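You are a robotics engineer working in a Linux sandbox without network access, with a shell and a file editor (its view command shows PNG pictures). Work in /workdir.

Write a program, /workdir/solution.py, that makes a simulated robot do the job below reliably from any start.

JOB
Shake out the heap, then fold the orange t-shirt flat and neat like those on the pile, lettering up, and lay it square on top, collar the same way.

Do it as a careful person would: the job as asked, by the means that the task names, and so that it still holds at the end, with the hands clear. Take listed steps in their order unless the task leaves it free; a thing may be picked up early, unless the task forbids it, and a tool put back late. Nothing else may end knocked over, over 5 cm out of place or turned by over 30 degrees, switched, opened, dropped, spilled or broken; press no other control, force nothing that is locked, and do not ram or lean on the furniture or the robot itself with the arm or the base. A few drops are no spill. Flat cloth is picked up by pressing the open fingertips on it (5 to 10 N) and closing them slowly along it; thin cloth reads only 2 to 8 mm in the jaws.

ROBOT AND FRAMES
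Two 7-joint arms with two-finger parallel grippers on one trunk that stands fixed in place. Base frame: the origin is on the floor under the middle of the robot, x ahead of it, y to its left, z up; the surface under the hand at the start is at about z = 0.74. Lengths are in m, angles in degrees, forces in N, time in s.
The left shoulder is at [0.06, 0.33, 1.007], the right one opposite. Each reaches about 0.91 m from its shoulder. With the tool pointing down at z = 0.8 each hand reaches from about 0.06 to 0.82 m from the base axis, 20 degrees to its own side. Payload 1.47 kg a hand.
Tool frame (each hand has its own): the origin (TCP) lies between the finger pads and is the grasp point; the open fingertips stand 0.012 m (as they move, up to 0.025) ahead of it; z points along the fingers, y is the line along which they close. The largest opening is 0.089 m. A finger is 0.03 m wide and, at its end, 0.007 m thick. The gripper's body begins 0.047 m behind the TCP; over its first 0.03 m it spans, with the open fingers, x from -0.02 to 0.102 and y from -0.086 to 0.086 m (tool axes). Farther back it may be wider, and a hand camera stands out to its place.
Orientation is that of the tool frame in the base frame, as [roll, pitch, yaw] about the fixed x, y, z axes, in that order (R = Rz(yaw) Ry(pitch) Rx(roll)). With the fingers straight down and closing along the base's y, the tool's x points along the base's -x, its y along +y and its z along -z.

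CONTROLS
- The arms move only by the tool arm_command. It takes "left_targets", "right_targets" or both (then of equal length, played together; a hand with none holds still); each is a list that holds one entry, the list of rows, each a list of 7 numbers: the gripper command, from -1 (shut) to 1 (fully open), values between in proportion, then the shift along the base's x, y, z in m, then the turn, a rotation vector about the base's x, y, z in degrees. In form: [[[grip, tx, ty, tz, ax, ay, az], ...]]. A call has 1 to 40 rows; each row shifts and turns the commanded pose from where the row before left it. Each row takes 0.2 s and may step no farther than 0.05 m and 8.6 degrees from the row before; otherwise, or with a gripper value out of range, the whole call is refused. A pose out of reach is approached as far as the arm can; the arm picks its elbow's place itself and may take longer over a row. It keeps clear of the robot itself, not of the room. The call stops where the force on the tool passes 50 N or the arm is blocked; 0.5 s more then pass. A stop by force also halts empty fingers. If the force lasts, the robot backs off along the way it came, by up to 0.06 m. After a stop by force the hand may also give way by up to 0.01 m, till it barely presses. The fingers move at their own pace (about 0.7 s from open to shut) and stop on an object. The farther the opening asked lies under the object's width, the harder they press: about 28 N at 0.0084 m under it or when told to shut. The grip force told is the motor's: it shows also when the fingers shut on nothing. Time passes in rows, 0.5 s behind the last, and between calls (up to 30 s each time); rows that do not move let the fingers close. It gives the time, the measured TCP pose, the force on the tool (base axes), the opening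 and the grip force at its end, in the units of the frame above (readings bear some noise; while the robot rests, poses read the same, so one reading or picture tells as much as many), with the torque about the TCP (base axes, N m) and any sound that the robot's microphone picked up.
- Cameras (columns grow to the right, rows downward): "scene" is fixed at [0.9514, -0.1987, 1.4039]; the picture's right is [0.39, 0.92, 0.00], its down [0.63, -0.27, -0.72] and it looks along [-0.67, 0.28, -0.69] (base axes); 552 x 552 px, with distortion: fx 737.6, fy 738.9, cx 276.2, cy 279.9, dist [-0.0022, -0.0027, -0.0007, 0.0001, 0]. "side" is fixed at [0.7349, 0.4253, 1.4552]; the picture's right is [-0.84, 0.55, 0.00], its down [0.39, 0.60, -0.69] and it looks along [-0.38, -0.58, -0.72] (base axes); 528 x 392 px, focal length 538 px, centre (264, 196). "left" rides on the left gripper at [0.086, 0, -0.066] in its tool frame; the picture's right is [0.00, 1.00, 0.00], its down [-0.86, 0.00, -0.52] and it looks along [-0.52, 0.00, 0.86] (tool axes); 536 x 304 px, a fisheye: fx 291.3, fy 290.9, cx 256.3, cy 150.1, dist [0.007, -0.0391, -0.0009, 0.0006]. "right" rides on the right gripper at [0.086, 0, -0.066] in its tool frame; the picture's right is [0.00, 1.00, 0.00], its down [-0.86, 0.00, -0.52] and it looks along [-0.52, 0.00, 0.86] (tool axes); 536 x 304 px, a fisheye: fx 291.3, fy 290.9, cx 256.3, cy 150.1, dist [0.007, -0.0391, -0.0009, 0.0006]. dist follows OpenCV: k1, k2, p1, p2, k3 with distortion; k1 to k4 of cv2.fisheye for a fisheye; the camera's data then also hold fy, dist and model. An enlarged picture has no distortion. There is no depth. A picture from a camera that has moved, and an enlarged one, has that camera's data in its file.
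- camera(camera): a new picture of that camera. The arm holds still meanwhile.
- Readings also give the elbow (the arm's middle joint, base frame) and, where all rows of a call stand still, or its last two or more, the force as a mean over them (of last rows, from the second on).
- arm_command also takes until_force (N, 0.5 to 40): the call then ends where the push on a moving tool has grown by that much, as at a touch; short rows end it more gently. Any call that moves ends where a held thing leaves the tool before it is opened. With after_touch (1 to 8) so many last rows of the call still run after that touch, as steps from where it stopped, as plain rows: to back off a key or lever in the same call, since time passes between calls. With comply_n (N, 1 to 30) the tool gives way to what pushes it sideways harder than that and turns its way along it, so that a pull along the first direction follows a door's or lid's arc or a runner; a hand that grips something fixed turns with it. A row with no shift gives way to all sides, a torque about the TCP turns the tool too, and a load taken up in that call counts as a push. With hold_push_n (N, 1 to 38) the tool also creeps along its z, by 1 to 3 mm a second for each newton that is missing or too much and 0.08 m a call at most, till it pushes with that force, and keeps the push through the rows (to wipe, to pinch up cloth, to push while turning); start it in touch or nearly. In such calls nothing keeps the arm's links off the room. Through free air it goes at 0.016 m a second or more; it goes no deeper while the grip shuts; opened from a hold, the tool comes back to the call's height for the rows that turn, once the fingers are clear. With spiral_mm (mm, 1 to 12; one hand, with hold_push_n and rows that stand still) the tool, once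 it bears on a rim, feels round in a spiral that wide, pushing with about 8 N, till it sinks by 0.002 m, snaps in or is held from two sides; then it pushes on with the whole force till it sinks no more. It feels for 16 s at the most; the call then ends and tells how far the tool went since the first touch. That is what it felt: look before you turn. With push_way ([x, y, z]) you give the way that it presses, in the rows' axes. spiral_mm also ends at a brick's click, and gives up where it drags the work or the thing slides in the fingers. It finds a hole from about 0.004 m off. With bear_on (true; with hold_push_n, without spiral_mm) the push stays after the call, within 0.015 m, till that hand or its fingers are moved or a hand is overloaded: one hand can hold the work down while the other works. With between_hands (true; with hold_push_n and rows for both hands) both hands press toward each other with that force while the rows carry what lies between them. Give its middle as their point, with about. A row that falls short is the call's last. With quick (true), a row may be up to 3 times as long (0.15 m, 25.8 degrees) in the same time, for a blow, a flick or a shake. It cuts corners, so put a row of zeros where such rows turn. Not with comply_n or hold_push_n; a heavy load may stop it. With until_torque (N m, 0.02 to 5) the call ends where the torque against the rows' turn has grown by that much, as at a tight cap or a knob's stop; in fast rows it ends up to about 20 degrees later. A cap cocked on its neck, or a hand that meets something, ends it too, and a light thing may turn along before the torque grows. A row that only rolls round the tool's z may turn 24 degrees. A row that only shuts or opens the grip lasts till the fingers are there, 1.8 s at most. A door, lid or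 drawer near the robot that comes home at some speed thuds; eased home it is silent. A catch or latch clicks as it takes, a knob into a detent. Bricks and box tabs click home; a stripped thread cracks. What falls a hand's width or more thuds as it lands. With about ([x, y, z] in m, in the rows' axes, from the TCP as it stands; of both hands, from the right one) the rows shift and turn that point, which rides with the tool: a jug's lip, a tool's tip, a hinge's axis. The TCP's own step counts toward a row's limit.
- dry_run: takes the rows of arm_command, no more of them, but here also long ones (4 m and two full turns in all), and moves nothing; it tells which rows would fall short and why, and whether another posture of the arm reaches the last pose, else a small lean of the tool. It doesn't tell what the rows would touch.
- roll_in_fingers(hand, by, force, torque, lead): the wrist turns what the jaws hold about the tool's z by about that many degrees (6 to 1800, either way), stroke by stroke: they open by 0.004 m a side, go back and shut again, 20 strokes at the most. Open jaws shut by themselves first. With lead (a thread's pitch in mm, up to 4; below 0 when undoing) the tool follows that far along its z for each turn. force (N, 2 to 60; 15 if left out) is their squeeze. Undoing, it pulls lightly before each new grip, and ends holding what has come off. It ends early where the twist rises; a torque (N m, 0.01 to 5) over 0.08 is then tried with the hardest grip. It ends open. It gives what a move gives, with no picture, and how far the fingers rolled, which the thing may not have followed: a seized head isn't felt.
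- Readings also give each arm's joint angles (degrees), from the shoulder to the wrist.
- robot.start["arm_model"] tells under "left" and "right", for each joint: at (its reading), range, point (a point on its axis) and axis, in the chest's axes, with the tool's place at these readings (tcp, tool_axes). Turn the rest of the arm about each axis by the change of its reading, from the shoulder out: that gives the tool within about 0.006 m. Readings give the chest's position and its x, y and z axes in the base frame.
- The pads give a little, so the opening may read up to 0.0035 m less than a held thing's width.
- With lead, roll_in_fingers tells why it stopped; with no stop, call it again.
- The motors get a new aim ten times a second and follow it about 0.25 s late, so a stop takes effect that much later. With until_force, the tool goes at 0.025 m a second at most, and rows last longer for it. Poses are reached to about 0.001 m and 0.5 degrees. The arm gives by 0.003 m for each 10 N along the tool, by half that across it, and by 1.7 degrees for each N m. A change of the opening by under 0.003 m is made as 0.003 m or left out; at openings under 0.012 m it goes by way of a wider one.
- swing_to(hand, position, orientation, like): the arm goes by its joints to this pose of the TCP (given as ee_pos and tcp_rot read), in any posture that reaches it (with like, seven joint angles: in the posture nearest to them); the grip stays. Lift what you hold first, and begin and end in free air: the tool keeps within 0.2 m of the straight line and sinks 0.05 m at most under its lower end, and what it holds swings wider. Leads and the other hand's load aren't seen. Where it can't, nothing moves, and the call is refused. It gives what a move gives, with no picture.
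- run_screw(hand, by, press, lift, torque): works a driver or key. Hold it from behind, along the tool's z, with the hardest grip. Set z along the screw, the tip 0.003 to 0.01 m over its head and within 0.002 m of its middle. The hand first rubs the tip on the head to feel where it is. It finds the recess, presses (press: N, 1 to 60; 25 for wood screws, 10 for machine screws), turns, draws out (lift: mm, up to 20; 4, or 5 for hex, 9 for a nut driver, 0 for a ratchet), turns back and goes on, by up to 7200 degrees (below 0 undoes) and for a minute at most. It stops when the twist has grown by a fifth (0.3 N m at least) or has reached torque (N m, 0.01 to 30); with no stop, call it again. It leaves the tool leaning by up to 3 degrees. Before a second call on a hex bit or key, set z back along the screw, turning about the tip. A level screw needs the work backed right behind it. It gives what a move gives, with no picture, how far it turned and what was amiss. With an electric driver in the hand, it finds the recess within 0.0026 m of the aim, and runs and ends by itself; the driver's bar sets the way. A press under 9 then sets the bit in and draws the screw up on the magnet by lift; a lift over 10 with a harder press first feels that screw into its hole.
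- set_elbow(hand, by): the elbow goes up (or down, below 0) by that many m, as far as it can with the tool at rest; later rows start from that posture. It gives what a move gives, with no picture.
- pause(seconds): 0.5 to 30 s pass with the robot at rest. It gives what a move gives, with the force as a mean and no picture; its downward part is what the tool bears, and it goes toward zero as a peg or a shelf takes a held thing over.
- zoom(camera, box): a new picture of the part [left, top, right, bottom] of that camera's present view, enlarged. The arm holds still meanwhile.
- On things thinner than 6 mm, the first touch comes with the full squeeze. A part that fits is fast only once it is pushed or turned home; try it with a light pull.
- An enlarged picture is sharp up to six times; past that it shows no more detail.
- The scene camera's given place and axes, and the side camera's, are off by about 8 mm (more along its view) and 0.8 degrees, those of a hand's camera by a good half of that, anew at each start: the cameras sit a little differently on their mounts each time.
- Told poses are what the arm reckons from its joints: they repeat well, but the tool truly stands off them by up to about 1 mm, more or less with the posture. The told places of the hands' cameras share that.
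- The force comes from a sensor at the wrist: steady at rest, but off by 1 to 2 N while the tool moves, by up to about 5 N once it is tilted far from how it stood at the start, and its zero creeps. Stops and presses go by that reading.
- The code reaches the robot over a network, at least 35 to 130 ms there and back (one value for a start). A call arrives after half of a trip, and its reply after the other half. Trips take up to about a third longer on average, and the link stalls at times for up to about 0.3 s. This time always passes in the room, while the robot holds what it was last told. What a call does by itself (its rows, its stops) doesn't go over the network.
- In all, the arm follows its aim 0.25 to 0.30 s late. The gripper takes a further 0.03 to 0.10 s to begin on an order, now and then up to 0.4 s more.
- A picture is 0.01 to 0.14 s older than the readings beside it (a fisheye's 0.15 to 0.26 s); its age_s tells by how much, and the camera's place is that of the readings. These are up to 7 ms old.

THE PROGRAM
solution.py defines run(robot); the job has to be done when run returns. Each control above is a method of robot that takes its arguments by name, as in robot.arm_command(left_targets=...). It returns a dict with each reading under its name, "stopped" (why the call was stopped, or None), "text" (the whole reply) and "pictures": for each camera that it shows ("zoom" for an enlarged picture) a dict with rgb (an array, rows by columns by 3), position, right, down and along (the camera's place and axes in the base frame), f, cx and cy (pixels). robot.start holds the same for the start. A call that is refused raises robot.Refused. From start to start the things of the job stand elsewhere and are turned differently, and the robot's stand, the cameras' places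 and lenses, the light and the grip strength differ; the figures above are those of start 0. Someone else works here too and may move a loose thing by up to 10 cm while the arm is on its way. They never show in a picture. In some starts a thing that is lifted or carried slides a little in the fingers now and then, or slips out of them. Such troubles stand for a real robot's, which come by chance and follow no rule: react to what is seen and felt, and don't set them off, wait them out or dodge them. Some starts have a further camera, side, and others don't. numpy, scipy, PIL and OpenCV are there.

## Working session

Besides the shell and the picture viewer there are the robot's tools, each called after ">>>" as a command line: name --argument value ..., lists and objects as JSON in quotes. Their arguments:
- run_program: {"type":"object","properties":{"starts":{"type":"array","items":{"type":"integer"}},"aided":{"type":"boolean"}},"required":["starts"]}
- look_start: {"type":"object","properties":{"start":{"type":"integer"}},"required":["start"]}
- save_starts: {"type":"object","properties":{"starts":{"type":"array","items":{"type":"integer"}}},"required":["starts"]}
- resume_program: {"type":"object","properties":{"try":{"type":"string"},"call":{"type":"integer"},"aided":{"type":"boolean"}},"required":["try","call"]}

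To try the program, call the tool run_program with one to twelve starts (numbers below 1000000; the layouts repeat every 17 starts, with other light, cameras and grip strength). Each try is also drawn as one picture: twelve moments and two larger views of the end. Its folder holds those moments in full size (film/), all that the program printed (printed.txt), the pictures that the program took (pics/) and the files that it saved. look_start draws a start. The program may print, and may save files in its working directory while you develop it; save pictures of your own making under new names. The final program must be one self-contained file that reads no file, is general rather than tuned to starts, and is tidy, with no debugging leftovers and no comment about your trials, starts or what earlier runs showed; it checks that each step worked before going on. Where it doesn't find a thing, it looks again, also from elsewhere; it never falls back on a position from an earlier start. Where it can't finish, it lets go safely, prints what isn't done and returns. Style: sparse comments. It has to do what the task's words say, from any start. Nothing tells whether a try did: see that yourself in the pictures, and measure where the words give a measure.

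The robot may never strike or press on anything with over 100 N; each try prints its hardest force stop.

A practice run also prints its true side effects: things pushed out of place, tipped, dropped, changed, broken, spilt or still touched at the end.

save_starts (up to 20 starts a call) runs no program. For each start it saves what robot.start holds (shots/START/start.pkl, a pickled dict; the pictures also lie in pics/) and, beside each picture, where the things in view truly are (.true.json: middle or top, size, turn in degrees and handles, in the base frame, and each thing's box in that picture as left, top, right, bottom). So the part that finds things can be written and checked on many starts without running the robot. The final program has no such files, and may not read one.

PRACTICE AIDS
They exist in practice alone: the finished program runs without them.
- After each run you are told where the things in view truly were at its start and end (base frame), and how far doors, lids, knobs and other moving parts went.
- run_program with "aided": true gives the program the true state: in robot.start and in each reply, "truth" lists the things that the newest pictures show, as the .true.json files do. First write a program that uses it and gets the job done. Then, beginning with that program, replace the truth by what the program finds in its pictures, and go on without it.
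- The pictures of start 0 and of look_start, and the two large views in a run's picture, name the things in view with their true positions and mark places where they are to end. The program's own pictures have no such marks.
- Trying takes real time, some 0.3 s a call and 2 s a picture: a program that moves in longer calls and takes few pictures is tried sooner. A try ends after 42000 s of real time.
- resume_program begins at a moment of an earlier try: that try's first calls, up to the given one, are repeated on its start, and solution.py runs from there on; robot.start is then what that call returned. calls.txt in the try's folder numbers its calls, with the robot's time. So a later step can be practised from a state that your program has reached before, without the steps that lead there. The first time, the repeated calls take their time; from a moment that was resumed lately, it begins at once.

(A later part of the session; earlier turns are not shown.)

>>> run_program --starts '[0,1,2,3,4,5,6,7,8,9,13,16]' --aided true

```text
start 0: the program crashed; ended at 72 s after 36 calls; force stops 0; side effects: none; picture: runs/004_start0/film.png
truly, at the start (base frame, m): orange t-shirt middle [0.559, 0.04, 0.775], its own corners (two of the hem, then the upper outer ends) [[0.64, 0.036, 0.742], [0.564, 0.017, 0.741], [0.542, 0.138, 0.741], [0.62, -0.033, 0.743]], the middle of its top edge [0.468, 0.093, 0.741], 17% lying open; folded orange t-shirt middle [0.516, 0.367, 0.771], turned -92.0 degrees; folded orange t-shirt middle [0.522, 0.367, 0.75], turned -93.0 degrees
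truly, at the end (base frame, m): orange t-shirt middle [0.535, 0.359, 0.792], its own corners (two of the hem, then the upper outer ends) [[0.629, 0.378, 0.846], [0.416, 0.219, 0.804], [0.428, 0.237, 0.794], [0.677, 0.375, 0.741]], the middle of its top edge [0.574, 0.395, 0.809], 25% lying open
, 51, 96, 24]
      housing y -0.330 foreseen -0.323
STRETCH 0.4834923483274443 0.0 -> 0.6817 0.25
[02:19:19 t=66.4 rows=5 {'quick': True}] stop=None
    l p=[0.6756, 0.3581, 1.2578] err=0.010 w=0.0072 f=[-2.3, 0.6, 3.5] q=[19, 22, -36, 51, 17, 86, -46]
    r p=[0.6784, -0.3158, 1.2533] err=0.004 w=0.0000 f=[-1.1, 0.5, 1.7] q=[40, 38, -86, 50, 53, 95, 24]
      housing y -0.320 foreseen -0.326
cam scene diag hang [([[0.714, 0.309, 0.913], [0.709, 0.337, 1.24], [0.706, 0.345, 1.226], [0.682, 0.367, 0.741]], [0.71, 0.357, 0.982], 0.09)]
[02:21:00 t=68.8 rows=7 {'quick': True}] stop=None
    l p=[0.4435, 0.3515, 0.9122] err=0.009 w=0.0072 f=[0.2, 0.2, -0.4] q=[31, -14, -33, 139, -10, 54, -32]
    r p=[0.4418, -0.3141, 0.9161] err=0.004 w=0.0000 f=[0.1, 0.2, 0.3] q=[98, 54, -110, 135, 51, 77, 2]
      housing y -0.170 foreseen -0.319
cam scene diag held [([[0.653, 0.377, 0.845], [0.467, 0.334, 0.895], [0.459, 0.341, 0.883], [0.673, 0.371, 0.741]], [0.592, 0.405, 0.809], 0.22)]
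[02:22:38 t=71.3 rows=8 {'quick': True}] stop=None
    l p=[0.52, 0.0013, 1.3306] err=0.001 w=0.0888 f=[-0.1, -0.2, 0.9] q=[45, 11, -1, 54, -20, 87, 40]
    r p=[0.442, -0.2634, 0.8761] err=0.001 w=0.0000 f=[0.0, -0.2, -0.1] q=[102, 56, -103, 137, 58, 74, 8]
      housing y -0.156 foreseen -0.162
cam left diag [([[0.629, 0.378, 0.846], [0.416, 0.219, 0.804], [0.428, 0.237, 0.794], [0.677, 0.375, 0.741]], [0.574, 0.395, 0.809], 0.25)]
Traceback (most recent call last):
  File "solution.py", line 480, in run
    Job(robot).run()
    ~~~~~~~~~~~~~~^^
  File "solution.py", line 441, in run
    spot, way = self.tip(self.survey("diag"), np.array([1.0, 0.0]))
                ~~~~~~~~^^^^^^^^^^^^^^^^^^^^^^^^^^^^^^^^^^^^^^^^^^^
  File "solution.py", line 318, in tip
    tip = pts[np.argmax(pts @ way)]
              ~~~~~~~~~^^^^^^^^^^^
ValueError: attempt to get argmax of an empty sequence

start 1: the program ran to its end; ended at 102 s after 57 calls; force stops 1, the hardest at 70 N; side effects: none; picture: runs/004_start1/film.png
truly, at the start (base frame, m): orange t-shirt middle [0.559, 0.04, 0.775], its own corners (two of the hem, then the upper outer ends) [[0.64, 0.035, 0.742], [0.564, 0.017, 0.741], [0.542, 0.138, 0.741], [0.62, -0.033, 0.743]], the middle of its top edge [0.468, 0.093, 0.741], 17% lying open; folded orange t-shirt middle [0.512, 0.411, 0.771], turned -84.0 degrees; folded orange t-shirt middle [0.522, 0.418, 0.75], turned -85.0 degrees
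truly, at the end (base frame, m): orange t-shirt middle [0.593, -0.212, 0.735], its own corners (two of the hem, then the upper outer ends) [[0.36, -0.192, 0.762], [0.552, -0.128, 0.742], [0.762, -0.234, 0.741], [0.554, -0.273, 0.563]], the middle of its top edge [0.758, -0.254, 0.744], 37% lying open
}] stop=None
    l p=[0.6788, 0.061, 1.298] err=0.003 w=0.0000 f=[-0.7, 0.6, 1.3] q=[12, 20, 18, 55, -9, 64, 41]
    r p=[0.6798, -0.1004, 1.2996] err=0.001 w=0.0035 f=[1.2, -0.9, -0.9] q=[51, 29, -59, 48, 36, 77, -79]
      housing y -0.338 foreseen -0.432
[02:26:07 t=88.3 rows=3 {'until_force': 3.0}] stop=None
    l p=[0.6802, 0.1593, 1.299] err=0.001 w=0.0000 f=[-1.0, -0.1, 1.2] q=[5, 17, 16, 55, -6, 72, 31]
    r p=[0.6807, -0.1992, 1.3012] err=0.002 w=0.0035 f=[0.3, -1.1, -0.7] q=[48, 24, -60, 53, 30, 78, -87]
      housing y -0.363 foreseen -0.360
STRETCH 0.15965833312867367 -0.75 -> 0.3585 -0.5
[02:27:06 t=90.8 rows=5 {'quick': True}] stop=None
    l p=[0.6803, 0.1539, 1.3002] err=0.001 w=0.0000 f=[-1.4, -0.1, 1.8] q=[6, 18, 15, 54, -7, 73, 32]
    r p=[0.6799, -0.1933, 1.2994] err=0.001 w=0.0035 f=[0.3, -0.9, -1.0] q=[46, 27, -61, 49, 33, 82, -87]
      housing y -0.358 foreseen -0.361
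cam scene hanging [([[0.709, -0.192, 1.28], [0.763, -0.159, 0.99], [0.668, -0.194, 0.742], [0.652, -0.238, 0.914]], [0.655, -0.176, 0.804], 0.09)]
TUCK -0.654 -> -0.308 [ 52.  34. -82.  49.  50.  86. -92.] z 1.299
[02:28:04 t=92.9 rows=0 swing] stop=None
    l p=[0.6807, 0.1535, 1.2987] err=0.001 w=0.0000 f=[-1.3, 0.1, 1.2] q=[6, 18, 15, 54, -7, 73, 32]
    r p=[0.6794, -0.1936, 1.2994] err=0.001 w=0.0035 f=[0.1, -1.1, -0.9] q=[52, 32, -77, 50, 45, 84, -90]
      housing y -0.328 foreseen -0.308
[02:30:01 t=96.8 rows=12 {'quick': True}] stop=None
    l p=[0.3418, 0.1537, 0.7766] err=0.002 w=0.0000 f=[-0.3, -0.1, 0.1] q=[6, -2, 27, 157, 2, 25, 44]
    r p=[0.343, -0.1931, 0.7756] err=0.001 w=0.0035 f=[0.5, -0.4, 1.4] q=[127, 38, -92, 156, 61, 45, -104]
      housing y -0.232 foreseen -0.308
[02:30:37 t=99.6 rows=4 {'quick': True}] stop=None
    l p=[0.381, 0.1526, 0.8664] err=0.001 w=0.0889 f=[-0.2, 0.0, 0.0] q=[5, -12, 24, 146, 7, 45, 37]
    r p=[0.3826, -0.1927, 0.8651] err=0.001 w=0.0889 f=[0.1, -0.4, -0.3] q=[130, 41, -110, 146, 46, 60, -100]
      housing y -0.252 foreseen -0.250
[02:30:41 t=101.5 rows=4 {'quick': True}] stop=None
    l p=[0.5208, 0.0002, 1.3299] err=0.001 w=0.0889 f=[-0.3, -0.4, 1.4] q=[16, 13, 38, 54, -32, 90, 44]
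    r p=[0.64, -0.2801, 1.1206] err=0.001 w=0.0889 f=[0.4, -0.6, -0.8] q=[40, 44, -78, 53, 46, 109, -25]
      housing y -0.307 foreseen -0.305
cam left pair [([[0.36, -0.192, 0.762], [0.552, -0.128, 0.742], [0.762, -0.234, 0.741], [0.554, -0.273, 0.563]], [0.758, -0.254, 0.744], 0.37)]
not open enough

start 2: the program crashed; ended at 8 s after 5 calls; force stops 0; side effects: none; picture: runs/004_start2/film.png
truly, at the start (base frame, m): orange t-shirt middle [0.559, 0.04, 0.775], its own corners (two of the hem, then the upper outer ends) [[0.64, 0.035, 0.742], [0.564, 0.017, 0.741], [0.542, 0.138, 0.741], [0.62, -0.033, 0.743]], the middle of its top edge [0.468, 0.093, 0.741], 17% lying open
truly, at the end (base frame, m): orange t-shirt middle [0.559, 0.04, 0.775], its own corners (two of the hem, then the upper outer ends) [[0.64, 0.035, 0.742], [0.564, 0.017, 0.741], [0.542, 0.138, 0.741], [0.62, -0.033, 0.743]], the middle of its top edge [0.468, 0.093, 0.741], 17% lying open
[01:34:23 t=2.0 rows=3 {'quick': True}] stop=None
    l p=[0.449, 0.219, 1.15] err=0.001 w=0.0889 f=[0.2, 0.1, -0.1] q=[36, -13, -17, 100, -3, 92, -111]
    r p=[0.5799, -0.12, 1.0467] err=0.000 w=0.0889 f=[-0.1, 0.0, 0.0] q=[47, 19, -31, 83, 10, 81, -144]
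      housing y -0.361 foreseen 0.000
[01:34:32 t=5.2 rows=0 swing] stop=None
    l p=[0.4491, 0.2192, 1.15] err=0.001 w=0.0889 f=[0.0, 0.2, -0.1] q=[36, -13, -17, 100, -3, 92, -111]
    r p=[0.5796, -0.1796, 1.1] err=0.080 w=0.0889 f=[-0.2, 0.2, -0.1] q=[68, 30, -74, 76, 28, 94, -22]
      housing y -0.308 foreseen 0.000
[01:34:38 t=7.2 rows=7 {'quick': True}] stop=None
    l p=[0.5204, -0.0006, 1.3293] err=0.001 w=0.0889 f=[0.1, -0.7, -1.1] q=[44, 11, 0, 54, -20, 87, 40]
    r p=[0.6405, -0.2798, 1.1195] err=0.001 w=0.0889 f=[0.6, 0.2, -0.1] q=[38, 38, -65, 55, 35, 104, -22]
      housing y -0.337 foreseen -0.332
cam left heap [([[0.64, 0.035, 0.742], [0.564, 0.017, 0.741], [0.542, 0.138, 0.741], [0.62, -0.033, 0.743]], [0.468, 0.093, 0.741], 0.17)]
Traceback (most recent call last):
  File "solution.py", line 480, in run
    Job(robot).run()
    ~~~~~~~~~~~~~~^^
  File "solution.py", line 412, in run
    m = self.survey("heap")
  File "solution.py", line 398, in survey
    return self.mask(pic)
           ~~~~~~~~~^^^^^
  File "solution.py", line 308, in mask
    d = GRID - self.pile["centre"][:2]
               ~~~~~~~~~^^^^^^^^^^
TypeError: 'NoneType' object is not subscriptable

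start 3: the program crashed; ended at 84 s after 53 calls; force stops 0; side effects: team tee is still touched; picture: runs/004_start3/film.png
truly, at the start (base frame, m): orange t-shirt middle [0.559, 0.04, 0.775], its own corners (two of the hem, then the upper outer ends) [[0.64, 0.035, 0.742], [0.564, 0.017, 0.741], [0.542, 0.138, 0.741], [0.62, -0.033, 0.743]], the middle of its top edge [0.468, 0.093, 0.741], 17% lying open; folded orange t-shirt middle [0.522, 0.354, 0.771], turned -85.0 degrees; folded orange t-shirt middle [0.532, 0.36, 0.75], turned -87.0 degrees
truly, at the end (base frame, m): orange t-shirt middle [0.77, 0.174, 0.767], its own corners (two of the hem, then the upper outer ends) [[0.754, 0.325, 0.742], [0.855, 0.189, 0.764], [0.758, 0.163, 0.842], [0.862, 0.237, 0.754]], the middle of its top edge [0.768, 0.217, 0.785], 20% lying open; folded orange t-shirt middle [0.522, 0.354, 0.771], turned -85.0 degrees; folded orange t-shirt middle [0.532, 0.36, 0.75], turned -87.0 degrees
! stopped in row 3 (left hand): the force on the tool changed by as much as was asked; the commanded pose now lies on the row's line, as far along as the tool got
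STRETCH 0.23236309537551297 -0.15000000000000002 -> 0.3869 2.25
[02:22:49 t=81.8 rows=5 {'quick': True}] stop=stopped in row 5 (left hand): the arm was blocked; the commanded pose is now the measured one
    l p=[0.7545, 0.1811, 1.0288] err=0.282 w=0.0034 f=[1.7, -0.6, -7.5] q=[-7, 41, 30, 58, -13, 69, 56]
    r p=[0.6888, -0.2027, 1.3114] err=0.015 w=0.0015 f=[0.5, 1.2, 1.5] q=[49, 26, -66, 52, 35, 78, -72]
      housing y -0.354 foreseen -0.355
    ! stopped in row 5 (left hand): the arm was blocked; the commanded pose is now the measured one
cam scene hanging [([[0.482, -0.096, 0.811], [0.484, 0.102, 0.801], [0.78, 0.19, 0.998], [0.756, 0.039, 1.019]], [0.755, 0.148, 0.917], 0.41)]
TUCK -0.676 -> -0.33 [ 53.  30. -76.  53.  43.  79. -74.] z 1.311
[02:24:12 t=83.3 rows=0 swing] stop=stopped (left hand): the arm was blocked; the commanded pose is now the measured one
    l p=[0.7378, 0.1766, 0.853] err=0.451 w=0.0030 f=[5.5, 0.2, 18.7] q=[-6, 59, 30, 53, -11, 72, 55]
    r p=[0.6825, -0.2023, 1.3151] err=0.016 w=0.0000 f=[-0.6, 1.9, 0.2] q=[49, 26, -66, 52, 34, 78, -71]
      housing y -0.354 foreseen -0.330
    ! stopped (left hand): the arm was blocked; the commanded pose is now the measured one
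Traceback (most recent call last):
  File "solution.py", line 480, in run
    Job(robot).run()
    ~~~~~~~~~~~~~~^^
  File "solution.py", line 445, in run
    self.lay(d, 0.42 if d > 0.45 else 0.50, yc, self.near + 0.05, 1.30)
    ~~~~~~~~^^^^^^^^^^^^^^^^^^^^^^^^^^^^^^^^^^^^^^^^^^^^^^^^^^^^^^^^^^^
  File "solution.py", line 387, in lay
    a.move(*legs, quick=True)
    ~~~~~~^^^^^^^^^^^^^^^^^^^
  File "solution.py", line 167, in move
    self.last = self.robot.arm_command(**{h + "_targets": [rows[h][k:k + 40]] for h in hands}, **options)
                ~~~~~~~~~~~~~~~~~~~~~~^^^^^^^^^^^^^^^^^^^^^^^^^^^^^^^^^^^^^^^^^^^^^^^^^^^^^^^^^^^^^^^^^^^
Refused: row 1 steps farther than a row can; nothing moved

start 4: the program ran to its end; ended at 83 s after 57 calls; force stops 0; side effects: none; picture: runs/004_start4/film.png
truly, at the start (base frame, m): orange t-shirt middle [0.559, 0.04, 0.775], its own corners (two of the hem, then the upper outer ends) [[0.64, 0.035, 0.742], [0.564, 0.017, 0.741], [0.542, 0.138, 0.741], [0.62, -0.033, 0.743]], the middle of its top edge [0.468, 0.093, 0.741], 17% lying open; folded orange t-shirt middle [0.494, 0.378, 0.771], turned -68.0 degrees; folded orange t-shirt middle [0.501, 0.383, 0.75], turned -69.0 degrees
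truly, at the end (base frame, m): orange t-shirt middle [0.387, -0.031, 0.75], its own corners (two of the hem, then the upper outer ends) [[0.459, -0.223, 0.742], [0.482, 0.124, 0.747], [0.36, 0.209, 0.747], [0.318, -0.264, 0.756]], the middle of its top edge [0.397, -0.029, 0.746], 44% lying open
 row 3 (right hand): the force on the tool changed by as much as was asked; the commanded pose now lies on the row's line, as far along as the tool got
    l p=[0.6801, 0.2075, 1.2981] err=0.033 w=0.0036 f=[-1.0, -2.3, -0.9] q=[6, 16, 7, 54, -3, 75, 25]
    r p=[0.6804, -0.2481, 1.2995] err=0.033 w=0.0036 f=[0.2, 3.3, -0.7] q=[47, 26, -69, 53, 36, 82, -72]
      housing y -0.359 foreseen -0.362
    ! stopped in row 3 (right hand): the force on the tool changed by as much as was asked; the commanded pose now lies on the row's line, as far along as the tool got
STRETCH 0.32168970439252403 0.4 -> 0.4556 2.8
[02:20:39 t=73.6 rows=5 {'quick': True}] stop=None
    l p=[0.6745, 0.2025, 1.3108] err=0.012 w=0.0036 f=[-3.5, -0.6, 1.9] q=[7, 17, 7, 51, -3, 77, 26]
    r p=[0.6779, -0.2424, 1.3028] err=0.004 w=0.0036 f=[-1.5, 1.5, 1.0] q=[50, 25, -70, 55, 34, 80, -71]
      housing y -0.357 foreseen -0.357
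cam scene hanging [([[0.755, -0.087, 0.981], [0.715, 0.111, 0.926], [0.711, 0.211, 1.28], [0.696, -0.238, 1.279]], [0.686, -0.017, 1.194], 0.16)]
TUCK -0.456 -> -0.33 [ 51.  30. -79.  53.  43.  84. -74.] z 1.303
[02:21:15 t=74.6 rows=0 swing] stop=None
    l p=[0.6794, 0.2018, 1.2999] err=0.001 w=0.0036 f=[-0.9, -1.1, -0.7] q=[7, 18, 7, 52, -3, 77, 26]
    r p=[0.6777, -0.2417, 1.3028] err=0.004 w=0.0036 f=[0.1, 2.2, -0.6] q=[50, 28, -74, 54, 39, 82, -72]
      housing y -0.347 foreseen -0.330
[02:23:05 t=77.7 rows=12 {'quick': True}] stop=None
    l p=[0.3417, 0.2018, 0.7753] err=0.001 w=0.0036 f=[-0.1, -0.9, -0.2] q=[12, -6, 13, 162, 3, 24, 35]
    r p=[0.3442, -0.2427, 0.7758] err=0.002 w=0.0036 f=[0.9, 1.5, 3.0] q=[127, 28, -100, 160, 52, 36, -86]
      housing y -0.289 foreseen -0.330
[02:24:09 t=80.5 rows=4 {'quick': True}] stop=None
    l p=[0.382, 0.2017, 0.866] err=0.001 w=0.0889 f=[-0.4, 0.6, -0.1] q=[12, -15, 10, 150, 4, 44, 31]
    r p=[0.3829, -0.243, 0.8654] err=0.001 w=0.0889 f=[-0.2, -0.4, 0.1] q=[130, 37, -116, 150, 41, 57, -82]
      housing y -0.277 foreseen -0.299
[02:24:16 t=82.9 rows=4 {'quick': True}] stop=None
    l p=[0.5202, 0.0001, 1.3299] err=0.000 w=0.0889 f=[-0.8, 0.3, -0.7] q=[23, 12, 29, 54, -29, 89, 44]
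    r p=[0.6397, -0.2792, 1.1198] err=0.001 w=0.0889 f=[-0.1, -0.2, -0.3] q=[39, 41, -70, 54, 40, 106, -23]
      housing y -0.324 foreseen -0.323
cam left pair [([[0.459, -0.223, 0.742], [0.482, 0.124, 0.747], [0.36, 0.209, 0.747], [0.318, -0.264, 0.756]], [0.397, -0.029, 0.746], 0.44)]
not open enough

start 5: the program ran to its end; ended at 131 s after 76 calls; force stops 0; side effects: none; picture: runs/004_start5/film.png
truly, at the start (base frame, m): orange t-shirt middle [0.559, 0.04, 0.775], its own corners (two of the hem, then the upper outer ends) [[0.64, 0.036, 0.742], [0.564, 0.017, 0.741], [0.542, 0.138, 0.741], [0.62, -0.033, 0.743]], the middle of its top edge [0.468, 0.093, 0.741], 17% lying open; folded orange t-shirt middle [0.504, 0.374, 0.771], turned -71.0 degrees; folded orange t-shirt middle [0.511, 0.382, 0.75], turned -73.0 degrees
truly, at the end (base frame, m): orange t-shirt middle [0.39, -0.015, 0.75], its own corners (two of the hem, then the upper outer ends) [[0.596, -0.096, 0.742], [0.489, 0.167, 0.748], [0.35, 0.089, 0.745], [0.357, -0.261, 0.741]], the middle of its top edge [0.401, -0.066, 0.746], 52% lying open
h as was asked; the commanded pose now lies on the row's line, as far along as the tool got
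STRETCH 0.27339513285975386 -0.3 -> 0.3127 2.7
[02:35:09 t=119.4 rows=5 {'quick': True}] stop=None
    l p=[0.68, 0.1056, 1.2994] err=0.001 w=0.0043 f=[-0.3, -1.1, 0.1] q=[5, 21, 25, 51, -13, 72, 24]
    r p=[0.6798, -0.1957, 1.2986] err=0.001 w=0.0036 f=[1.4, 1.6, 0.6] q=[49, 26, -64, 52, 34, 80, 0]
      housing y -0.355 foreseen -0.352
cam scene hanging [([[0.638, -0.101, 0.868], [0.678, 0.155, 0.94], [0.682, 0.096, 1.187], [0.703, -0.224, 1.16]], [0.737, -0.069, 1.242], 0.18)]
TUCK -0.675 -> -0.333 [ 51.  30. -74.  51.  42.  83.  -3.] z 1.299
[02:36:02 t=121.4 rows=0 swing] stop=None
    l p=[0.68, 0.1055, 1.2995] err=0.001 w=0.0043 f=[-0.3, -1.4, 0.0] q=[5, 21, 25, 51, -13, 72, 24]
    r p=[0.6801, -0.1958, 1.2982] err=0.002 w=0.0040 f=[1.2, 1.4, 0.9] q=[50, 28, -68, 51, 37, 82, -1]
      housing y -0.347 foreseen -0.333
[02:38:21 t=124.8 rows=12 {'quick': True}] stop=None
    l p=[0.3339, 0.1051, 0.7775] err=0.003 w=0.0040 f=[1.2, -1.0, 4.0] q=[5, 2, 34, 153, -2, 25, 41]
    r p=[0.3315, -0.1958, 0.776] err=0.001 w=0.0040 f=[0.8, 1.2, 0.0] q=[134, 27, -98, 159, 49, 36, -9]
      housing y -0.293 foreseen -0.333
[02:39:22 t=126.8 rows=4 {'quick': True}] stop=None
    l p=[0.3725, 0.1057, 0.8649] err=0.003 w=0.0884 f=[0.1, 0.4, -0.1] q=[4, -8, 32, 143, 6, 45, 30]
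    r p=[0.3723, -0.1954, 0.8656] err=0.001 w=0.0888 f=[0.6, -0.3, 0.3] q=[139, 35, -116, 149, 39, 55, -7]
      housing y -0.293 foreseen -0.313
TUCK -0.44 -> -0.327 [ 129.   50. -109.  147.   53.   66.  -17.] z 0.866
[02:39:27 t=128.0 rows=0 swing] stop=None
    l p=[0.3725, 0.1058, 0.8649] err=0.003 w=0.0884 f=[0.0, 0.1, 0.0] q=[4, -8, 32, 143, 6, 45, 30]
    r p=[0.3723, -0.1955, 0.8658] err=0.001 w=0.0888 f=[0.7, -0.4, 0.3] q=[129, 51, -109, 147, 53, 66, -17]
      housing y -0.211 foreseen -0.327
[02:39:33 t=130.4 rows=4 {'quick': True}] stop=None
    l p=[0.52, 0.0002, 1.3298] err=0.000 w=0.0884 f=[-0.4, -0.2, 0.6] q=[14, 13, 42, 54, -33, 90, 46]
    r p=[0.6396, -0.2802, 1.1194] err=0.001 w=0.0888 f=[0.8, -0.2, 0.1] q=[40, 40, -70, 55, 39, 105, -23]
      housing y -0.326 foreseen -0.327
cam scene  [([[0.596, -0.096, 0.742], [0.489, 0.167, 0.748], [0.35, 0.089, 0.745], [0.357, -0.261, 0.741]], [0.401, -0.066, 0.746], 0.52)]
cam left lay 1 [([[0.596, -0.096, 0.742], [0.489, 0.167, 0.748], [0.35, 0.089, 0.745], [0.357, -0.261, 0.741]], [0.401, -0.066, 0.746], 0.52)]

start 6: the program ran to its end; ended at 80 s after 47 calls; force stops 0; side effects: none; picture: runs/004_start6/film.png
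truly, at the start (base frame, m): orange t-shirt middle [0.527, 0.01, 0.775], its own corners (two of the hem, then the upper outer ends) [[0.446, 0.015, 0.742], [0.522, 0.033, 0.741], [0.544, -0.088, 0.741], [0.466, 0.083, 0.743]], the middle of its top edge [0.618, -0.043, 0.741], 17% lying open; folded orange t-shirt middle [0.451, 0.353, 0.771], turned -116.0 degrees; folded orange t-shirt middle [0.457, 0.356, 0.75], turned -117.0 degrees
truly, at the end (base frame, m): orange t-shirt middle [0.837, -0.122, 0.758], its own corners (two of the hem, then the upper outer ends) [[0.966, -0.331, 0.75], [0.778, -0.173, 0.763], [0.712, 0.08, 0.75], [0.822, -0.255, 0.741]], the middle of its top edge [0.812, -0.039, 0.742], 28% lying open
the commanded pose now lies on the row's line, as far along as the tool got
    l p=[0.6789, 0.0779, 1.2966] err=0.046 w=0.0044 f=[0.4, -2.6, 0.1] q=[19, 19, 5, 55, -2, 66, 33]
    r p=[0.6799, -0.2385, 1.2988] err=0.045 w=0.0040 f=[1.1, 1.9, 0.4] q=[53, 36, -90, 54, 55, 87, 50]
      housing y -0.303 foreseen -0.321
    ! stopped in row 2 (left hand): the force on the tool changed by as much as was asked; the commanded pose now lies on the row's line, as far along as the tool got
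STRETCH 0.2065456764749645 -0.1 -> 0.3164 2.25
[02:23:47 t=73.9 rows=5 {'quick': True}] stop=stopped in row 5 (left hand): the arm was blocked; the commanded pose is now the measured one
    l p=[0.7331, 0.0394, 1.0491] err=0.259 w=0.0056 f=[1.2, -12.5, -0.2] q=[20, 40, 5, 53, -2, 66, 34]
    r p=[0.6841, -0.227, 1.3054] err=0.009 w=0.0036 f=[3.4, 11.5, -13.0] q=[53, 34, -88, 53, 53, 85, 51]
      housing y -0.308 foreseen -0.305
    ! stopped in row 5 (left hand): the arm was blocked; the commanded pose is now the measured one
cam scene hanging [([[0.707, -0.246, 1.296], [0.756, 0.031, 1.021], [0.578, 0.0, 0.793], [0.624, -0.221, 0.91]], [0.64, -0.1, 0.831], 0.21)]
[02:24:46 t=75.8 rows=15 {'quick': True}] stop=None
    l p=[0.8282, 0.0846, 1.3959] err=0.813 w=0.0036 f=[0.8, -3.9, -1.5] q=[17, 48, 4, 23, -2, 25, 28]
    r p=[0.8557, -0.2389, 1.284] err=0.752 w=0.0036 f=[2.4, 2.8, 3.2] q=[36, 51, -76, 47, 74, 44, 44]
      housing y -0.298 foreseen -0.309
    ! left hand out of reach, approached as far as the arm can: row 4 (row 4: the arm is stretched; short by 0.025 m and 8.0 degrees)
[02:25:18 t=77.2 rows=4 {'quick': True}] stop=None
    l p=[0.8146, 0.0877, 1.433] err=0.075 w=0.0396 f=[0.0, 0.1, 0.2] q=[18, 47, 0, 22, -2, 21, 29]
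    r p=[0.842, -0.2436, 1.3302] err=0.069 w=0.0396 f=[2.7, -1.6, 2.2] q=[37, 48, -76, 47, 74, 43, 43]
      housing y -0.305 foreseen -0.391
    ! left hand out of reach, approached as far as the arm can: row 3 (row 3: the arm is stretched; short by 0.013 m and 1.0 degrees)
[02:25:38 t=80.1 rows=5 {'quick': True}] stop=None
    l p=[0.521, -0.0008, 1.3288] err=0.002 w=0.0888 f=[0.4, 0.1, 0.3] q=[43, 10, 2, 55, -21, 86, 40]
    r p=[0.6397, -0.2801, 1.1202] err=0.000 w=0.0888 f=[0.4, 0.2, 0.0] q=[40, 41, -72, 55, 40, 106, -23]
      housing y -0.321 foreseen -0.321
cam left pair [([[0.966, -0.331, 0.75], [0.778, -0.173, 0.763], [0.712, 0.08, 0.75], [0.822, -0.255, 0.741]], [0.812, -0.039, 0.742], 0.28)]
not open enough

start 7: the program ran to its end; ended at 72 s after 46 calls; force stops 2, the hardest at 484 N; side effects: none; picture: runs/004_start7/film.png
truly, at the start (base frame, m): orange t-shirt middle [0.527, 0.01, 0.775], its own corners (two of the hem, then the upper outer ends) [[0.446, 0.015, 0.742], [0.522, 0.033, 0.741], [0.544, -0.088, 0.741], [0.466, 0.083, 0.743]], the middle of its top edge [0.618, -0.043, 0.741], 17% lying open; folded orange t-shirt middle [0.437, 0.335, 0.771], turned -89.0 degrees; folded orange t-shirt middle [0.443, 0.337, 0.75], turned -90.0 degrees
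truly, at the end (base frame, m): orange t-shirt middle [0.721, -0.307, 0.759], its own corners (two of the hem, then the upper outer ends) [[0.682, -0.357, 0.71], [0.788, -0.363, 0.628], [0.658, -0.295, 0.747], [0.67, -0.371, 0.739]], the middle of its top edge [0.743, -0.349, 0.72], 14% lying open
0.1, 0.6, -1.2] q=[42, 30, -75, 50, 41, 86, -43]
      housing y -0.354 foreseen -0.349
STRETCH 0.24084427440147 0.75 -> 0.4414 0.7
[02:18:56 t=68.2 rows=5 {'quick': True}] stop=stopped in row 5 (left hand): the arm was blocked; the commanded pose is now the measured one
    l p=[0.7435, 0.1249, 1.0384] err=0.269 w=0.0000 f=[1.3, 0.2, -8.7] q=[9, 38, 12, 58, -5, 68, 22]
    r p=[0.683, -0.3008, 1.3158] err=0.017 w=0.0039 f=[0.5, 2.4, -3.0] q=[43, 29, -77, 50, 43, 85, -42]
      housing y -0.352 foreseen -0.353
    ! stopped in row 5 (left hand): the arm was blocked; the commanded pose is now the measured one
cam scene hanging [([[0.693, -0.312, 1.293], [0.637, -0.378, 0.981], [0.541, -0.281, 0.828], [0.684, -0.305, 1.291]], [0.664, -0.347, 1.024], 0.12)]
[02:19:34 t=69.5 rows=13 {'quick': True}] stop=stopped in row 1 (left hand): the force on the tool passed its limit at 484 N (the readings are from after the stop); the commanded pose is now the measured one
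    l p=[0.6973, 0.1352, 0.769] err=0.395 w=0.0000 f=[-1.7, -0.1, -7.5] q=[10, 60, 10, 58, -4, 70, 22]
    r p=[0.6827, -0.3059, 1.3208] err=0.665 w=0.0039 f=[2.9, -2.3, -1.6] q=[44, 29, -77, 50, 42, 84, -42]
      housing y -0.353 foreseen -0.346
    ! stopped in row 1 (left hand): the force on the tool passed its limit at 484 N (the readings are from after the stop); the commanded pose is now the measured one
[02:19:55 t=70.3 rows=4 {'quick': True}] stop=stopped in row 1 (left hand): the force on the tool passed its limit at 204 N (the readings are from after the stop); the commanded pose is now the measured one
    l p=[0.7018, 0.1295, 0.7677] err=0.098 w=0.0000 f=[0.1, -0.3, -0.1] q=[10, 61, 10, 55, -3, 70, 22]
    r p=[0.6785, -0.3051, 1.3255] err=0.096 w=0.0395 f=[-0.3, 1.1, -0.6] q=[45, 28, -78, 51, 42, 83, -43]
      housing y -0.353 foreseen -0.360
    ! stopped in row 1 (left hand): the force on the tool passed its limit at 204 N (the readings are from after the stop); the commanded pose is now the measured one
[02:20:49 t=72.2 rows=5 {'quick': True}] stop=None
    l p=[0.5168, 0.0006, 1.3296] err=0.003 w=0.0888 f=[-0.1, -0.6, 0.1] q=[33, 10, 15, 56, -24, 88, 42]
    r p=[0.6403, -0.2807, 1.1198] err=0.001 w=0.0888 f=[-0.4, 0.7, -0.3] q=[39, 41, -71, 54, 40, 106, -23]
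      housing y -0.323 foreseen -0.352
cam left pair [([[0.682, -0.357, 0.71], [0.787, -0.361, 0.628], [0.658, -0.295, 0.747], [0.67, -0.371, 0.739]], [0.743, -0.349, 0.72], 0.14)]
not open enough

start 8: the program crashed; ended at 87 s after 54 calls; force stops 1, the hardest at 64 N; side effects: none; picture: runs/004_start8/film.png
truly, at the start (base frame, m): orange t-shirt middle [0.527, 0.01, 0.775], its own corners (two of the hem, then the upper outer ends) [[0.446, 0.015, 0.742], [0.522, 0.033, 0.741], [0.544, -0.088, 0.741], [0.466, 0.083, 0.743]], the middle of its top edge [0.618, -0.043, 0.741], 17% lying open; folded orange t-shirt middle [0.39, 0.35, 0.771], turned -93.0 degrees; folded orange t-shirt middle [0.396, 0.349, 0.75], turned -95.0 degrees
truly, at the end (base frame, m): orange t-shirt middle [0.854, -0.092, 0.779], its own corners (two of the hem, then the upper outer ends) [[0.786, -0.148, 0.742], [0.922, -0.116, 0.742], [0.778, -0.072, 0.741], [0.935, -0.098, 0.768]], the middle of its top edge [0.891, -0.067, 0.778], 14% lying open
4, -0.0599, 1.2613] err=0.720 w=0.0000 f=[1.0, 6.3, 2.0] q=[23, 61, 17, 22, -25, 16, -32]
    r p=[0.8608, -0.1075, 1.271] err=0.747 w=0.0043 f=[-1.7, -5.8, -2.5] q=[11, 41, 8, 50, -7, 18, 34]
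      housing y -0.392 foreseen -0.436
    ! left hand out of reach, approached as far as the arm can: row 2 (row 2: the arm is stretched; short by 0.031 m and 6.0 degrees)
[02:28:43 t=87.0 rows=4 {'quick': True}] stop=None
    l p=[0.818, -0.0646, 1.3074] err=0.071 w=0.0888 f=[-2.8, 2.8, -1.5] q=[25, 59, 10, 23, -19, 10, -32]
    r p=[0.8666, -0.1043, 1.3372] err=0.042 w=0.0888 f=[2.3, -2.0, 2.1] q=[14, 52, 4, 26, -8, 18, 35]
      housing y -0.375 foreseen -0.393
    ! left hand out of reach, approached as far as the arm can: row 4 (row 4: the arm is stretched; short by 0.068 m and 2.0 degrees)
    ! right hand out of reach, approached as far as the arm can: row 4 (row 4: the arm is stretched; short by 0.04 m and 6.0 degrees)
TUCK -0.444 -> -0.335 [ 31.  58. -55.  28.  77.  16.   1.] z 1.337
Traceback (most recent call last):
  File "solution.py", line 480, in run
    Job(robot).run()
    ~~~~~~~~~~~~~~^^
  File "solution.py", line 446, in run
    self.let_go()
    ~~~~~~~~~~~^^
  File "solution.py", line 393, in let_go
    a.move({"left": TOP, "right": PARK}, quick=True)
    ~~~~~~^^^^^^^^^^^^^^^^^^^^^^^^^^^^^^^^^^^^^^^^^^
  File "solution.py", line 155, in move
    self.clear_rack(paths["right"])
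    ~~~~~~~~~~~~~~~^^^^^^^^^^^^^^^^
  File "solution.py", line 190, in clear_rack
    self.swing("right", here, best[1])
    ~~~~~~~~~~^^^^^^^^^^^^^^^^^^^^^^^^
  File "solution.py", line 193, in swing
    self.last = self.robot.swing_to(hand=h, position=s[:3].tolist(), like=np.degrees(q).tolist(),
                ~~~~~~~~~~~~~~~~~~~^^^^^^^^^^^^^^^^^^^^^^^^^^^^^^^^^^^^^^^^^^^^^^^^^^^^^^^^^^^^^^
Refused: it found no way there; nothing moved

start 9: the program ran to its end; ended at 136 s after 79 calls; force stops 0; side effects: none; picture: runs/004_start9/film.png
truly, at the start (base frame, m): orange t-shirt middle [0.527, 0.01, 0.775], its own corners (two of the hem, then the upper outer ends) [[0.446, 0.015, 0.742], [0.522, 0.033, 0.741], [0.544, -0.088, 0.741], [0.466, 0.083, 0.743]], the middle of its top edge [0.618, -0.043, 0.741], 17% lying open; folded orange t-shirt middle [0.419, 0.319, 0.771], turned -105.0 degrees; folded orange t-shirt middle [0.426, 0.314, 0.75], turned -106.0 degrees
truly, at the end (base frame, m): orange t-shirt middle [0.436, -0.103, 0.746], its own corners (two of the hem, then the upper outer ends) [[0.663, -0.273, 0.748], [0.666, 0.052, 0.742], [0.337, 0.073, 0.741], [0.341, -0.282, 0.742]], the middle of its top edge [0.234, -0.112, 0.743], 84% lying open
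   r p=[0.6816, -0.2386, 1.2963] err=0.004 w=0.0040 f=[-0.5, -0.2, -0.3] q=[52, 29, -78, 55, 41, 82, -8]
      housing y -0.337 foreseen -0.334
[02:28:31 t=124.0 rows=3 {'until_force': 3.0}] stop=stopped in row 1 (right hand): the force on the tool changed by as much as was asked; the commanded pose now lies on the row's line, as far along as the tool got
    l p=[0.6787, 0.0479, 1.2936] err=0.081 w=0.0044 f=[0.1, -2.8, -0.3] q=[11, 20, 21, 56, -10, 64, 29]
    r p=[0.6807, -0.2558, 1.297] err=0.083 w=0.0035 f=[-0.1, 2.3, -0.2] q=[48, 29, -76, 53, 42, 84, -10]
      housing y -0.344 foreseen -0.358
    ! stopped in row 1 (right hand): the force on the tool changed by as much as was asked; the commanded pose now lies on the row's line, as far along as the tool got
STRETCH 0.2680817276933775 0.30000000000000004 -> 0.3037 2.55
[02:29:20 t=125.7 rows=5 {'quick': True}] stop=None
    l p=[0.6839, 0.0405, 1.2928] err=0.008 w=0.0044 f=[0.3, -2.2, -2.6] q=[13, 22, 19, 53, -10, 64, 30]
    r p=[0.682, -0.2537, 1.2969] err=0.005 w=0.0035 f=[1.3, -0.3, -1.2] q=[50, 29, -77, 54, 41, 82, -9]
      housing y -0.341 foreseen -0.342
cam scene hanging [([[0.714, -0.216, 0.913], [0.753, 0.046, 0.923], [0.716, 0.064, 1.201], [0.679, -0.274, 1.217]], [0.662, -0.103, 1.249], 0.22)]
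[02:31:27 t=130.7 rows=16 {'quick': True}] stop=None
    l p=[0.2899, 0.0414, 0.7841] err=0.010 w=0.0044 f=[-0.5, -1.3, 0.1] q=[22, 2, 29, 150, -3, 27, 55]
    r p=[0.2908, -0.2484, 0.7777] err=0.004 w=0.0035 f=[0.2, 1.5, 0.3] q=[143, 44, -107, 169, 64, 47, -24]
      housing y -0.252 foreseen -0.339
[02:31:55 t=133.3 rows=4 {'quick': True}] stop=None
    l p=[0.3287, 0.0408, 0.8745] err=0.001 w=0.0889 f=[-0.2, 0.0, 0.1] q=[20, -7, 27, 140, 4, 46, 45]
    r p=[0.3302, -0.2502, 0.8683] err=0.002 w=0.0889 f=[-0.7, 0.3, 0.3] q=[140, 51, -123, 158, 46, 64, -20]
      housing y -0.254 foreseen -0.266
[02:31:59 t=135.3 rows=4 {'quick': True}] stop=None
    l p=[0.5203, 0.0008, 1.3299] err=0.001 w=0.0889 f=[0.0, -0.8, 0.0] q=[22, 12, 30, 54, -28, 89, 43]
    r p=[0.6396, -0.2802, 1.1202] err=0.000 w=0.0889 f=[-0.1, 0.4, 0.0] q=[38, 37, -63, 55, 33, 103, -21]
      housing y -0.342 foreseen -0.370
cam scene  [([[0.663, -0.273, 0.748], [0.666, 0.052, 0.742], [0.337, 0.073, 0.741], [0.341, -0.282, 0.742]], [0.234, -0.112, 0.743], 0.84)]
cam left lay 1 [([[0.663, -0.273, 0.748], [0.666, 0.052, 0.742], [0.337, 0.073, 0.741], [0.341, -0.282, 0.742]], [0.234, -0.112, 0.743], 0.84)]

start 13: the program ran to its end; ended at 116 s after 62 calls; force stops 0; side effects: none; picture: runs/004_start13/film.png
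truly, at the start (base frame, m): orange t-shirt middle [0.558, 0.062, 0.777], its own corners (two of the hem, then the upper outer ends) [[0.546, 0.13, 0.742], [0.576, 0.085, 0.742], [0.568, -0.048, 0.741], [0.495, 0.076, 0.745]], the middle of its top edge [0.551, 0.028, 0.798], 17% lying open; folded orange t-shirt middle [0.473, 0.382, 0.771], turned -88.0 degrees; folded orange t-shirt middle [0.481, 0.385, 0.75], turned -89.0 degrees
truly, at the end (base frame, m): orange t-shirt middle [0.384, -0.12, 0.747], its own corners (two of the hem, then the upper outer ends) [[0.455, -0.2, 0.764], [0.25, -0.276, 0.664], [0.468, -0.235, 0.741], [0.344, 0.14, 0.754]], the middle of its top edge [0.491, 0.019, 0.742], 45% lying open
 109]
    r p=[0.6774, -0.2207, 1.2974] err=0.004 w=0.0048 f=[1.0, -0.2, -1.3] q=[51, 28, -73, 53, 38, 82, -95]
      housing y -0.344 foreseen -0.345
[02:30:20 t=106.2 rows=3 {'until_force': 3.0}] stop=stopped in row 2 (right hand): the force on the tool changed by as much as was asked; the commanded pose now lies on the row's line, as far along as the tool got
    l p=[0.6791, 0.1775, 1.2982] err=0.053 w=0.0044 f=[0.1, -2.7, 0.4] q=[12, 18, 2, 53, -1, 75, 104]
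    r p=[0.6791, -0.2665, 1.2986] err=0.054 w=0.0048 f=[0.6, 2.2, -1.0] q=[45, 28, -71, 51, 38, 85, -99]
      housing y -0.357 foreseen -0.363
    ! stopped in row 2 (right hand): the force on the tool changed by as much as was asked; the commanded pose now lies on the row's line, as far along as the tool got
STRETCH 0.35081193066000466 -0.05 -> 0.444 2.45
[02:31:06 t=107.9 rows=5 {'quick': True}] stop=None
    l p=[0.6753, 0.1721, 1.3098] err=0.011 w=0.0044 f=[-2.1, -0.8, 4.2] q=[13, 16, 2, 54, -1, 73, 105]
    r p=[0.6783, -0.2612, 1.3036] err=0.004 w=0.0048 f=[-0.8, 1.0, 0.8] q=[49, 26, -72, 54, 36, 81, -98]
      housing y -0.355 foreseen -0.354
cam scene hanging [([[0.707, -0.179, 1.118], [0.697, -0.266, 1.281], [0.623, -0.159, 0.973], [0.688, 0.186, 1.287]], [0.666, 0.036, 1.073], 0.17)]
[02:32:36 t=111.2 rows=12 {'quick': True}] stop=None
    l p=[0.3388, 0.1695, 0.7684] err=0.009 w=0.0044 f=[0.8, -1.4, 7.5] q=[21, -2, 9, 159, 1, 23, 119]
    r p=[0.3373, -0.2619, 0.7744] err=0.005 w=0.0044 f=[2.4, 0.9, 7.6] q=[128, 29, -102, 163, 52, 35, -113]
      housing y -0.293 foreseen -0.387
[02:33:28 t=113.9 rows=4 {'quick': True}] stop=None
    l p=[0.3773, 0.1699, 0.8563] err=0.003 w=0.0887 f=[0.1, 0.0, 0.1] q=[19, -12, 7, 149, 2, 42, 115]
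    r p=[0.3745, -0.2623, 0.8614] err=0.004 w=0.0887 f=[0.2, -0.3, -0.2] q=[131, 37, -119, 152, 40, 56, -110]
      housing y -0.281 foreseen -0.301
[02:33:45 t=115.6 rows=5 {'quick': True}] stop=None
    l p=[0.5194, 0.001, 1.3298] err=0.001 w=0.0887 f=[-0.1, 0.3, 0.6] q=[32, 11, 16, 54, -25, 88, 42]
    r p=[0.6396, -0.2785, 1.1202] err=0.002 w=0.0887 f=[0.5, 0.4, -0.4] q=[40, 42, -74, 53, 42, 107, -24]
      housing y -0.315 foreseen -0.314
cam scene  [([[0.455, -0.2, 0.764], [0.25, -0.276, 0.664], [0.468, -0.235, 0.741], [0.344, 0.14, 0.754]], [0.491, 0.019, 0.742], 0.45)]
cam left lay 0 [([[0.455, -0.2, 0.764], [0.25, -0.276, 0.664], [0.468, -0.235, 0.741], [0.344, 0.14, 0.754]], [0.491, 0.019, 0.742], 0.45)]
not open enough

start 16: the program ran to its end; ended at 107 s after 65 calls; force stops 0; side effects: pressed on rack with the arm or base; picture: runs/004_start16/film.png
truly, at the start (base frame, m): orange t-shirt middle [0.558, 0.062, 0.777], its own corners (two of the hem, then the upper outer ends) [[0.546, 0.13, 0.742], [0.576, 0.086, 0.742], [0.568, -0.047, 0.741], [0.495, 0.076, 0.745]], the middle of its top edge [0.551, 0.028, 0.798], 17% lying open; folded orange t-shirt middle [0.464, 0.328, 0.771], turned -98.0 degrees; folded orange t-shirt middle [0.47, 0.322, 0.75], turned -100.0 degrees
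truly, at the end (base frame, m): orange t-shirt middle [0.495, -0.049, 0.756], its own corners (two of the hem, then the upper outer ends) [[0.551, -0.125, 0.742], [0.48, -0.285, 0.701], [0.44, -0.152, 0.741], [0.532, 0.205, 0.745]], the middle of its top edge [0.437, 0.09, 0.742], 30% lying open; folded orange t-shirt middle [0.464, 0.328, 0.771], turned -98.0 degrees; folded orange t-shirt middle [0.47, 0.322, 0.75], turned -100.0 degrees
4895, -0.2371, 1.002] err=0.277 w=0.0032 f=[0.1, 1.0, -0.3] q=[83, -14, -64, 117, -14, 72, -69]
      housing y -0.497 foreseen -0.583
    ! the right forearm leant on something, up to 39 N
    ! stopped (right hand): the arm was blocked (forearm on something outside); the commanded pose is now the measured one
[02:32:03 t=104.5 rows=4 {'quick': True}] stop=stopped in row 2 (right hand): the arm was blocked (forearm on something outside); the commanded pose is now the measured one
    l p=[0.5228, 0.1718, 1.0391] err=0.097 w=0.0396 f=[-0.3, -0.2, 0.1] q=[8, 2, 11, 103, 0, 75, 109]
    r p=[0.4855, -0.2368, 0.9988] err=0.093 w=0.0399 f=[0.0, 0.5, 0.4] q=[82, -16, -63, 118, -15, 71, -67]
      housing y -0.502 foreseen -0.583
    ! the right forearm leant on something, up to 24 N
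    ! stopped in row 2 (right hand): the arm was blocked (forearm on something outside); the commanded pose is now the measured one
TUCK -0.591 -> -0.536 [ 10.  -8.   2. 120.   0.  68. -78.] z 0.999
[02:32:26 t=105.6 rows=0 swing] stop=stopped (right hand): the arm was blocked (forearm on something outside); the commanded pose is now the measured one
    l p=[0.5228, 0.1715, 1.039] err=0.097 w=0.0396 f=[-0.1, -0.4, 0.3] q=[8, 2, 12, 103, 0, 75, 109]
    r p=[0.4848, -0.2361, 0.9994] err=0.093 w=0.0399 f=[-0.2, 0.2, 0.4] q=[80, -16, -61, 118, -15, 71, -67]
      housing y -0.502 foreseen -0.536
    ! the right forearm leant on something, up to 36 N
    ! stopped (right hand): the arm was blocked (forearm on something outside); the commanded pose is now the measured one
[02:32:33 t=106.4 rows=5 {'quick': True}] stop=stopped in row 2 (right hand): the arm was blocked (forearm on something outside); the commanded pose is now the measured one
    l p=[0.5222, 0.1686, 1.0434] err=0.333 w=0.0887 f=[-0.4, -2.0, 1.8] q=[8, 1, 12, 103, 0, 75, 109]
    r p=[0.4837, -0.2358, 0.9988] err=0.203 w=0.0884 f=[-0.3, 0.6, 0.2] q=[80, -16, -61, 119, -15, 71, -66]
      housing y -0.501 foreseen -0.536
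    ! the right forearm leant on something, up to 75 N
    ! stopped in row 2 (right hand): the arm was blocked (forearm on something outside); the commanded pose is now the measured one
cam scene  [([[0.551, -0.125, 0.742], [0.48, -0.285, 0.701], [0.44, -0.152, 0.741], [0.532, 0.205, 0.745]], [0.437, 0.09, 0.742], 0.3)]
cam left lay 0 [([[0.551, -0.125, 0.742], [0.48, -0.285, 0.701], [0.44, -0.152, 0.741], [0.532, 0.205, 0.745]], [0.437, 0.09, 0.742], 0.3)]
not open enough
```

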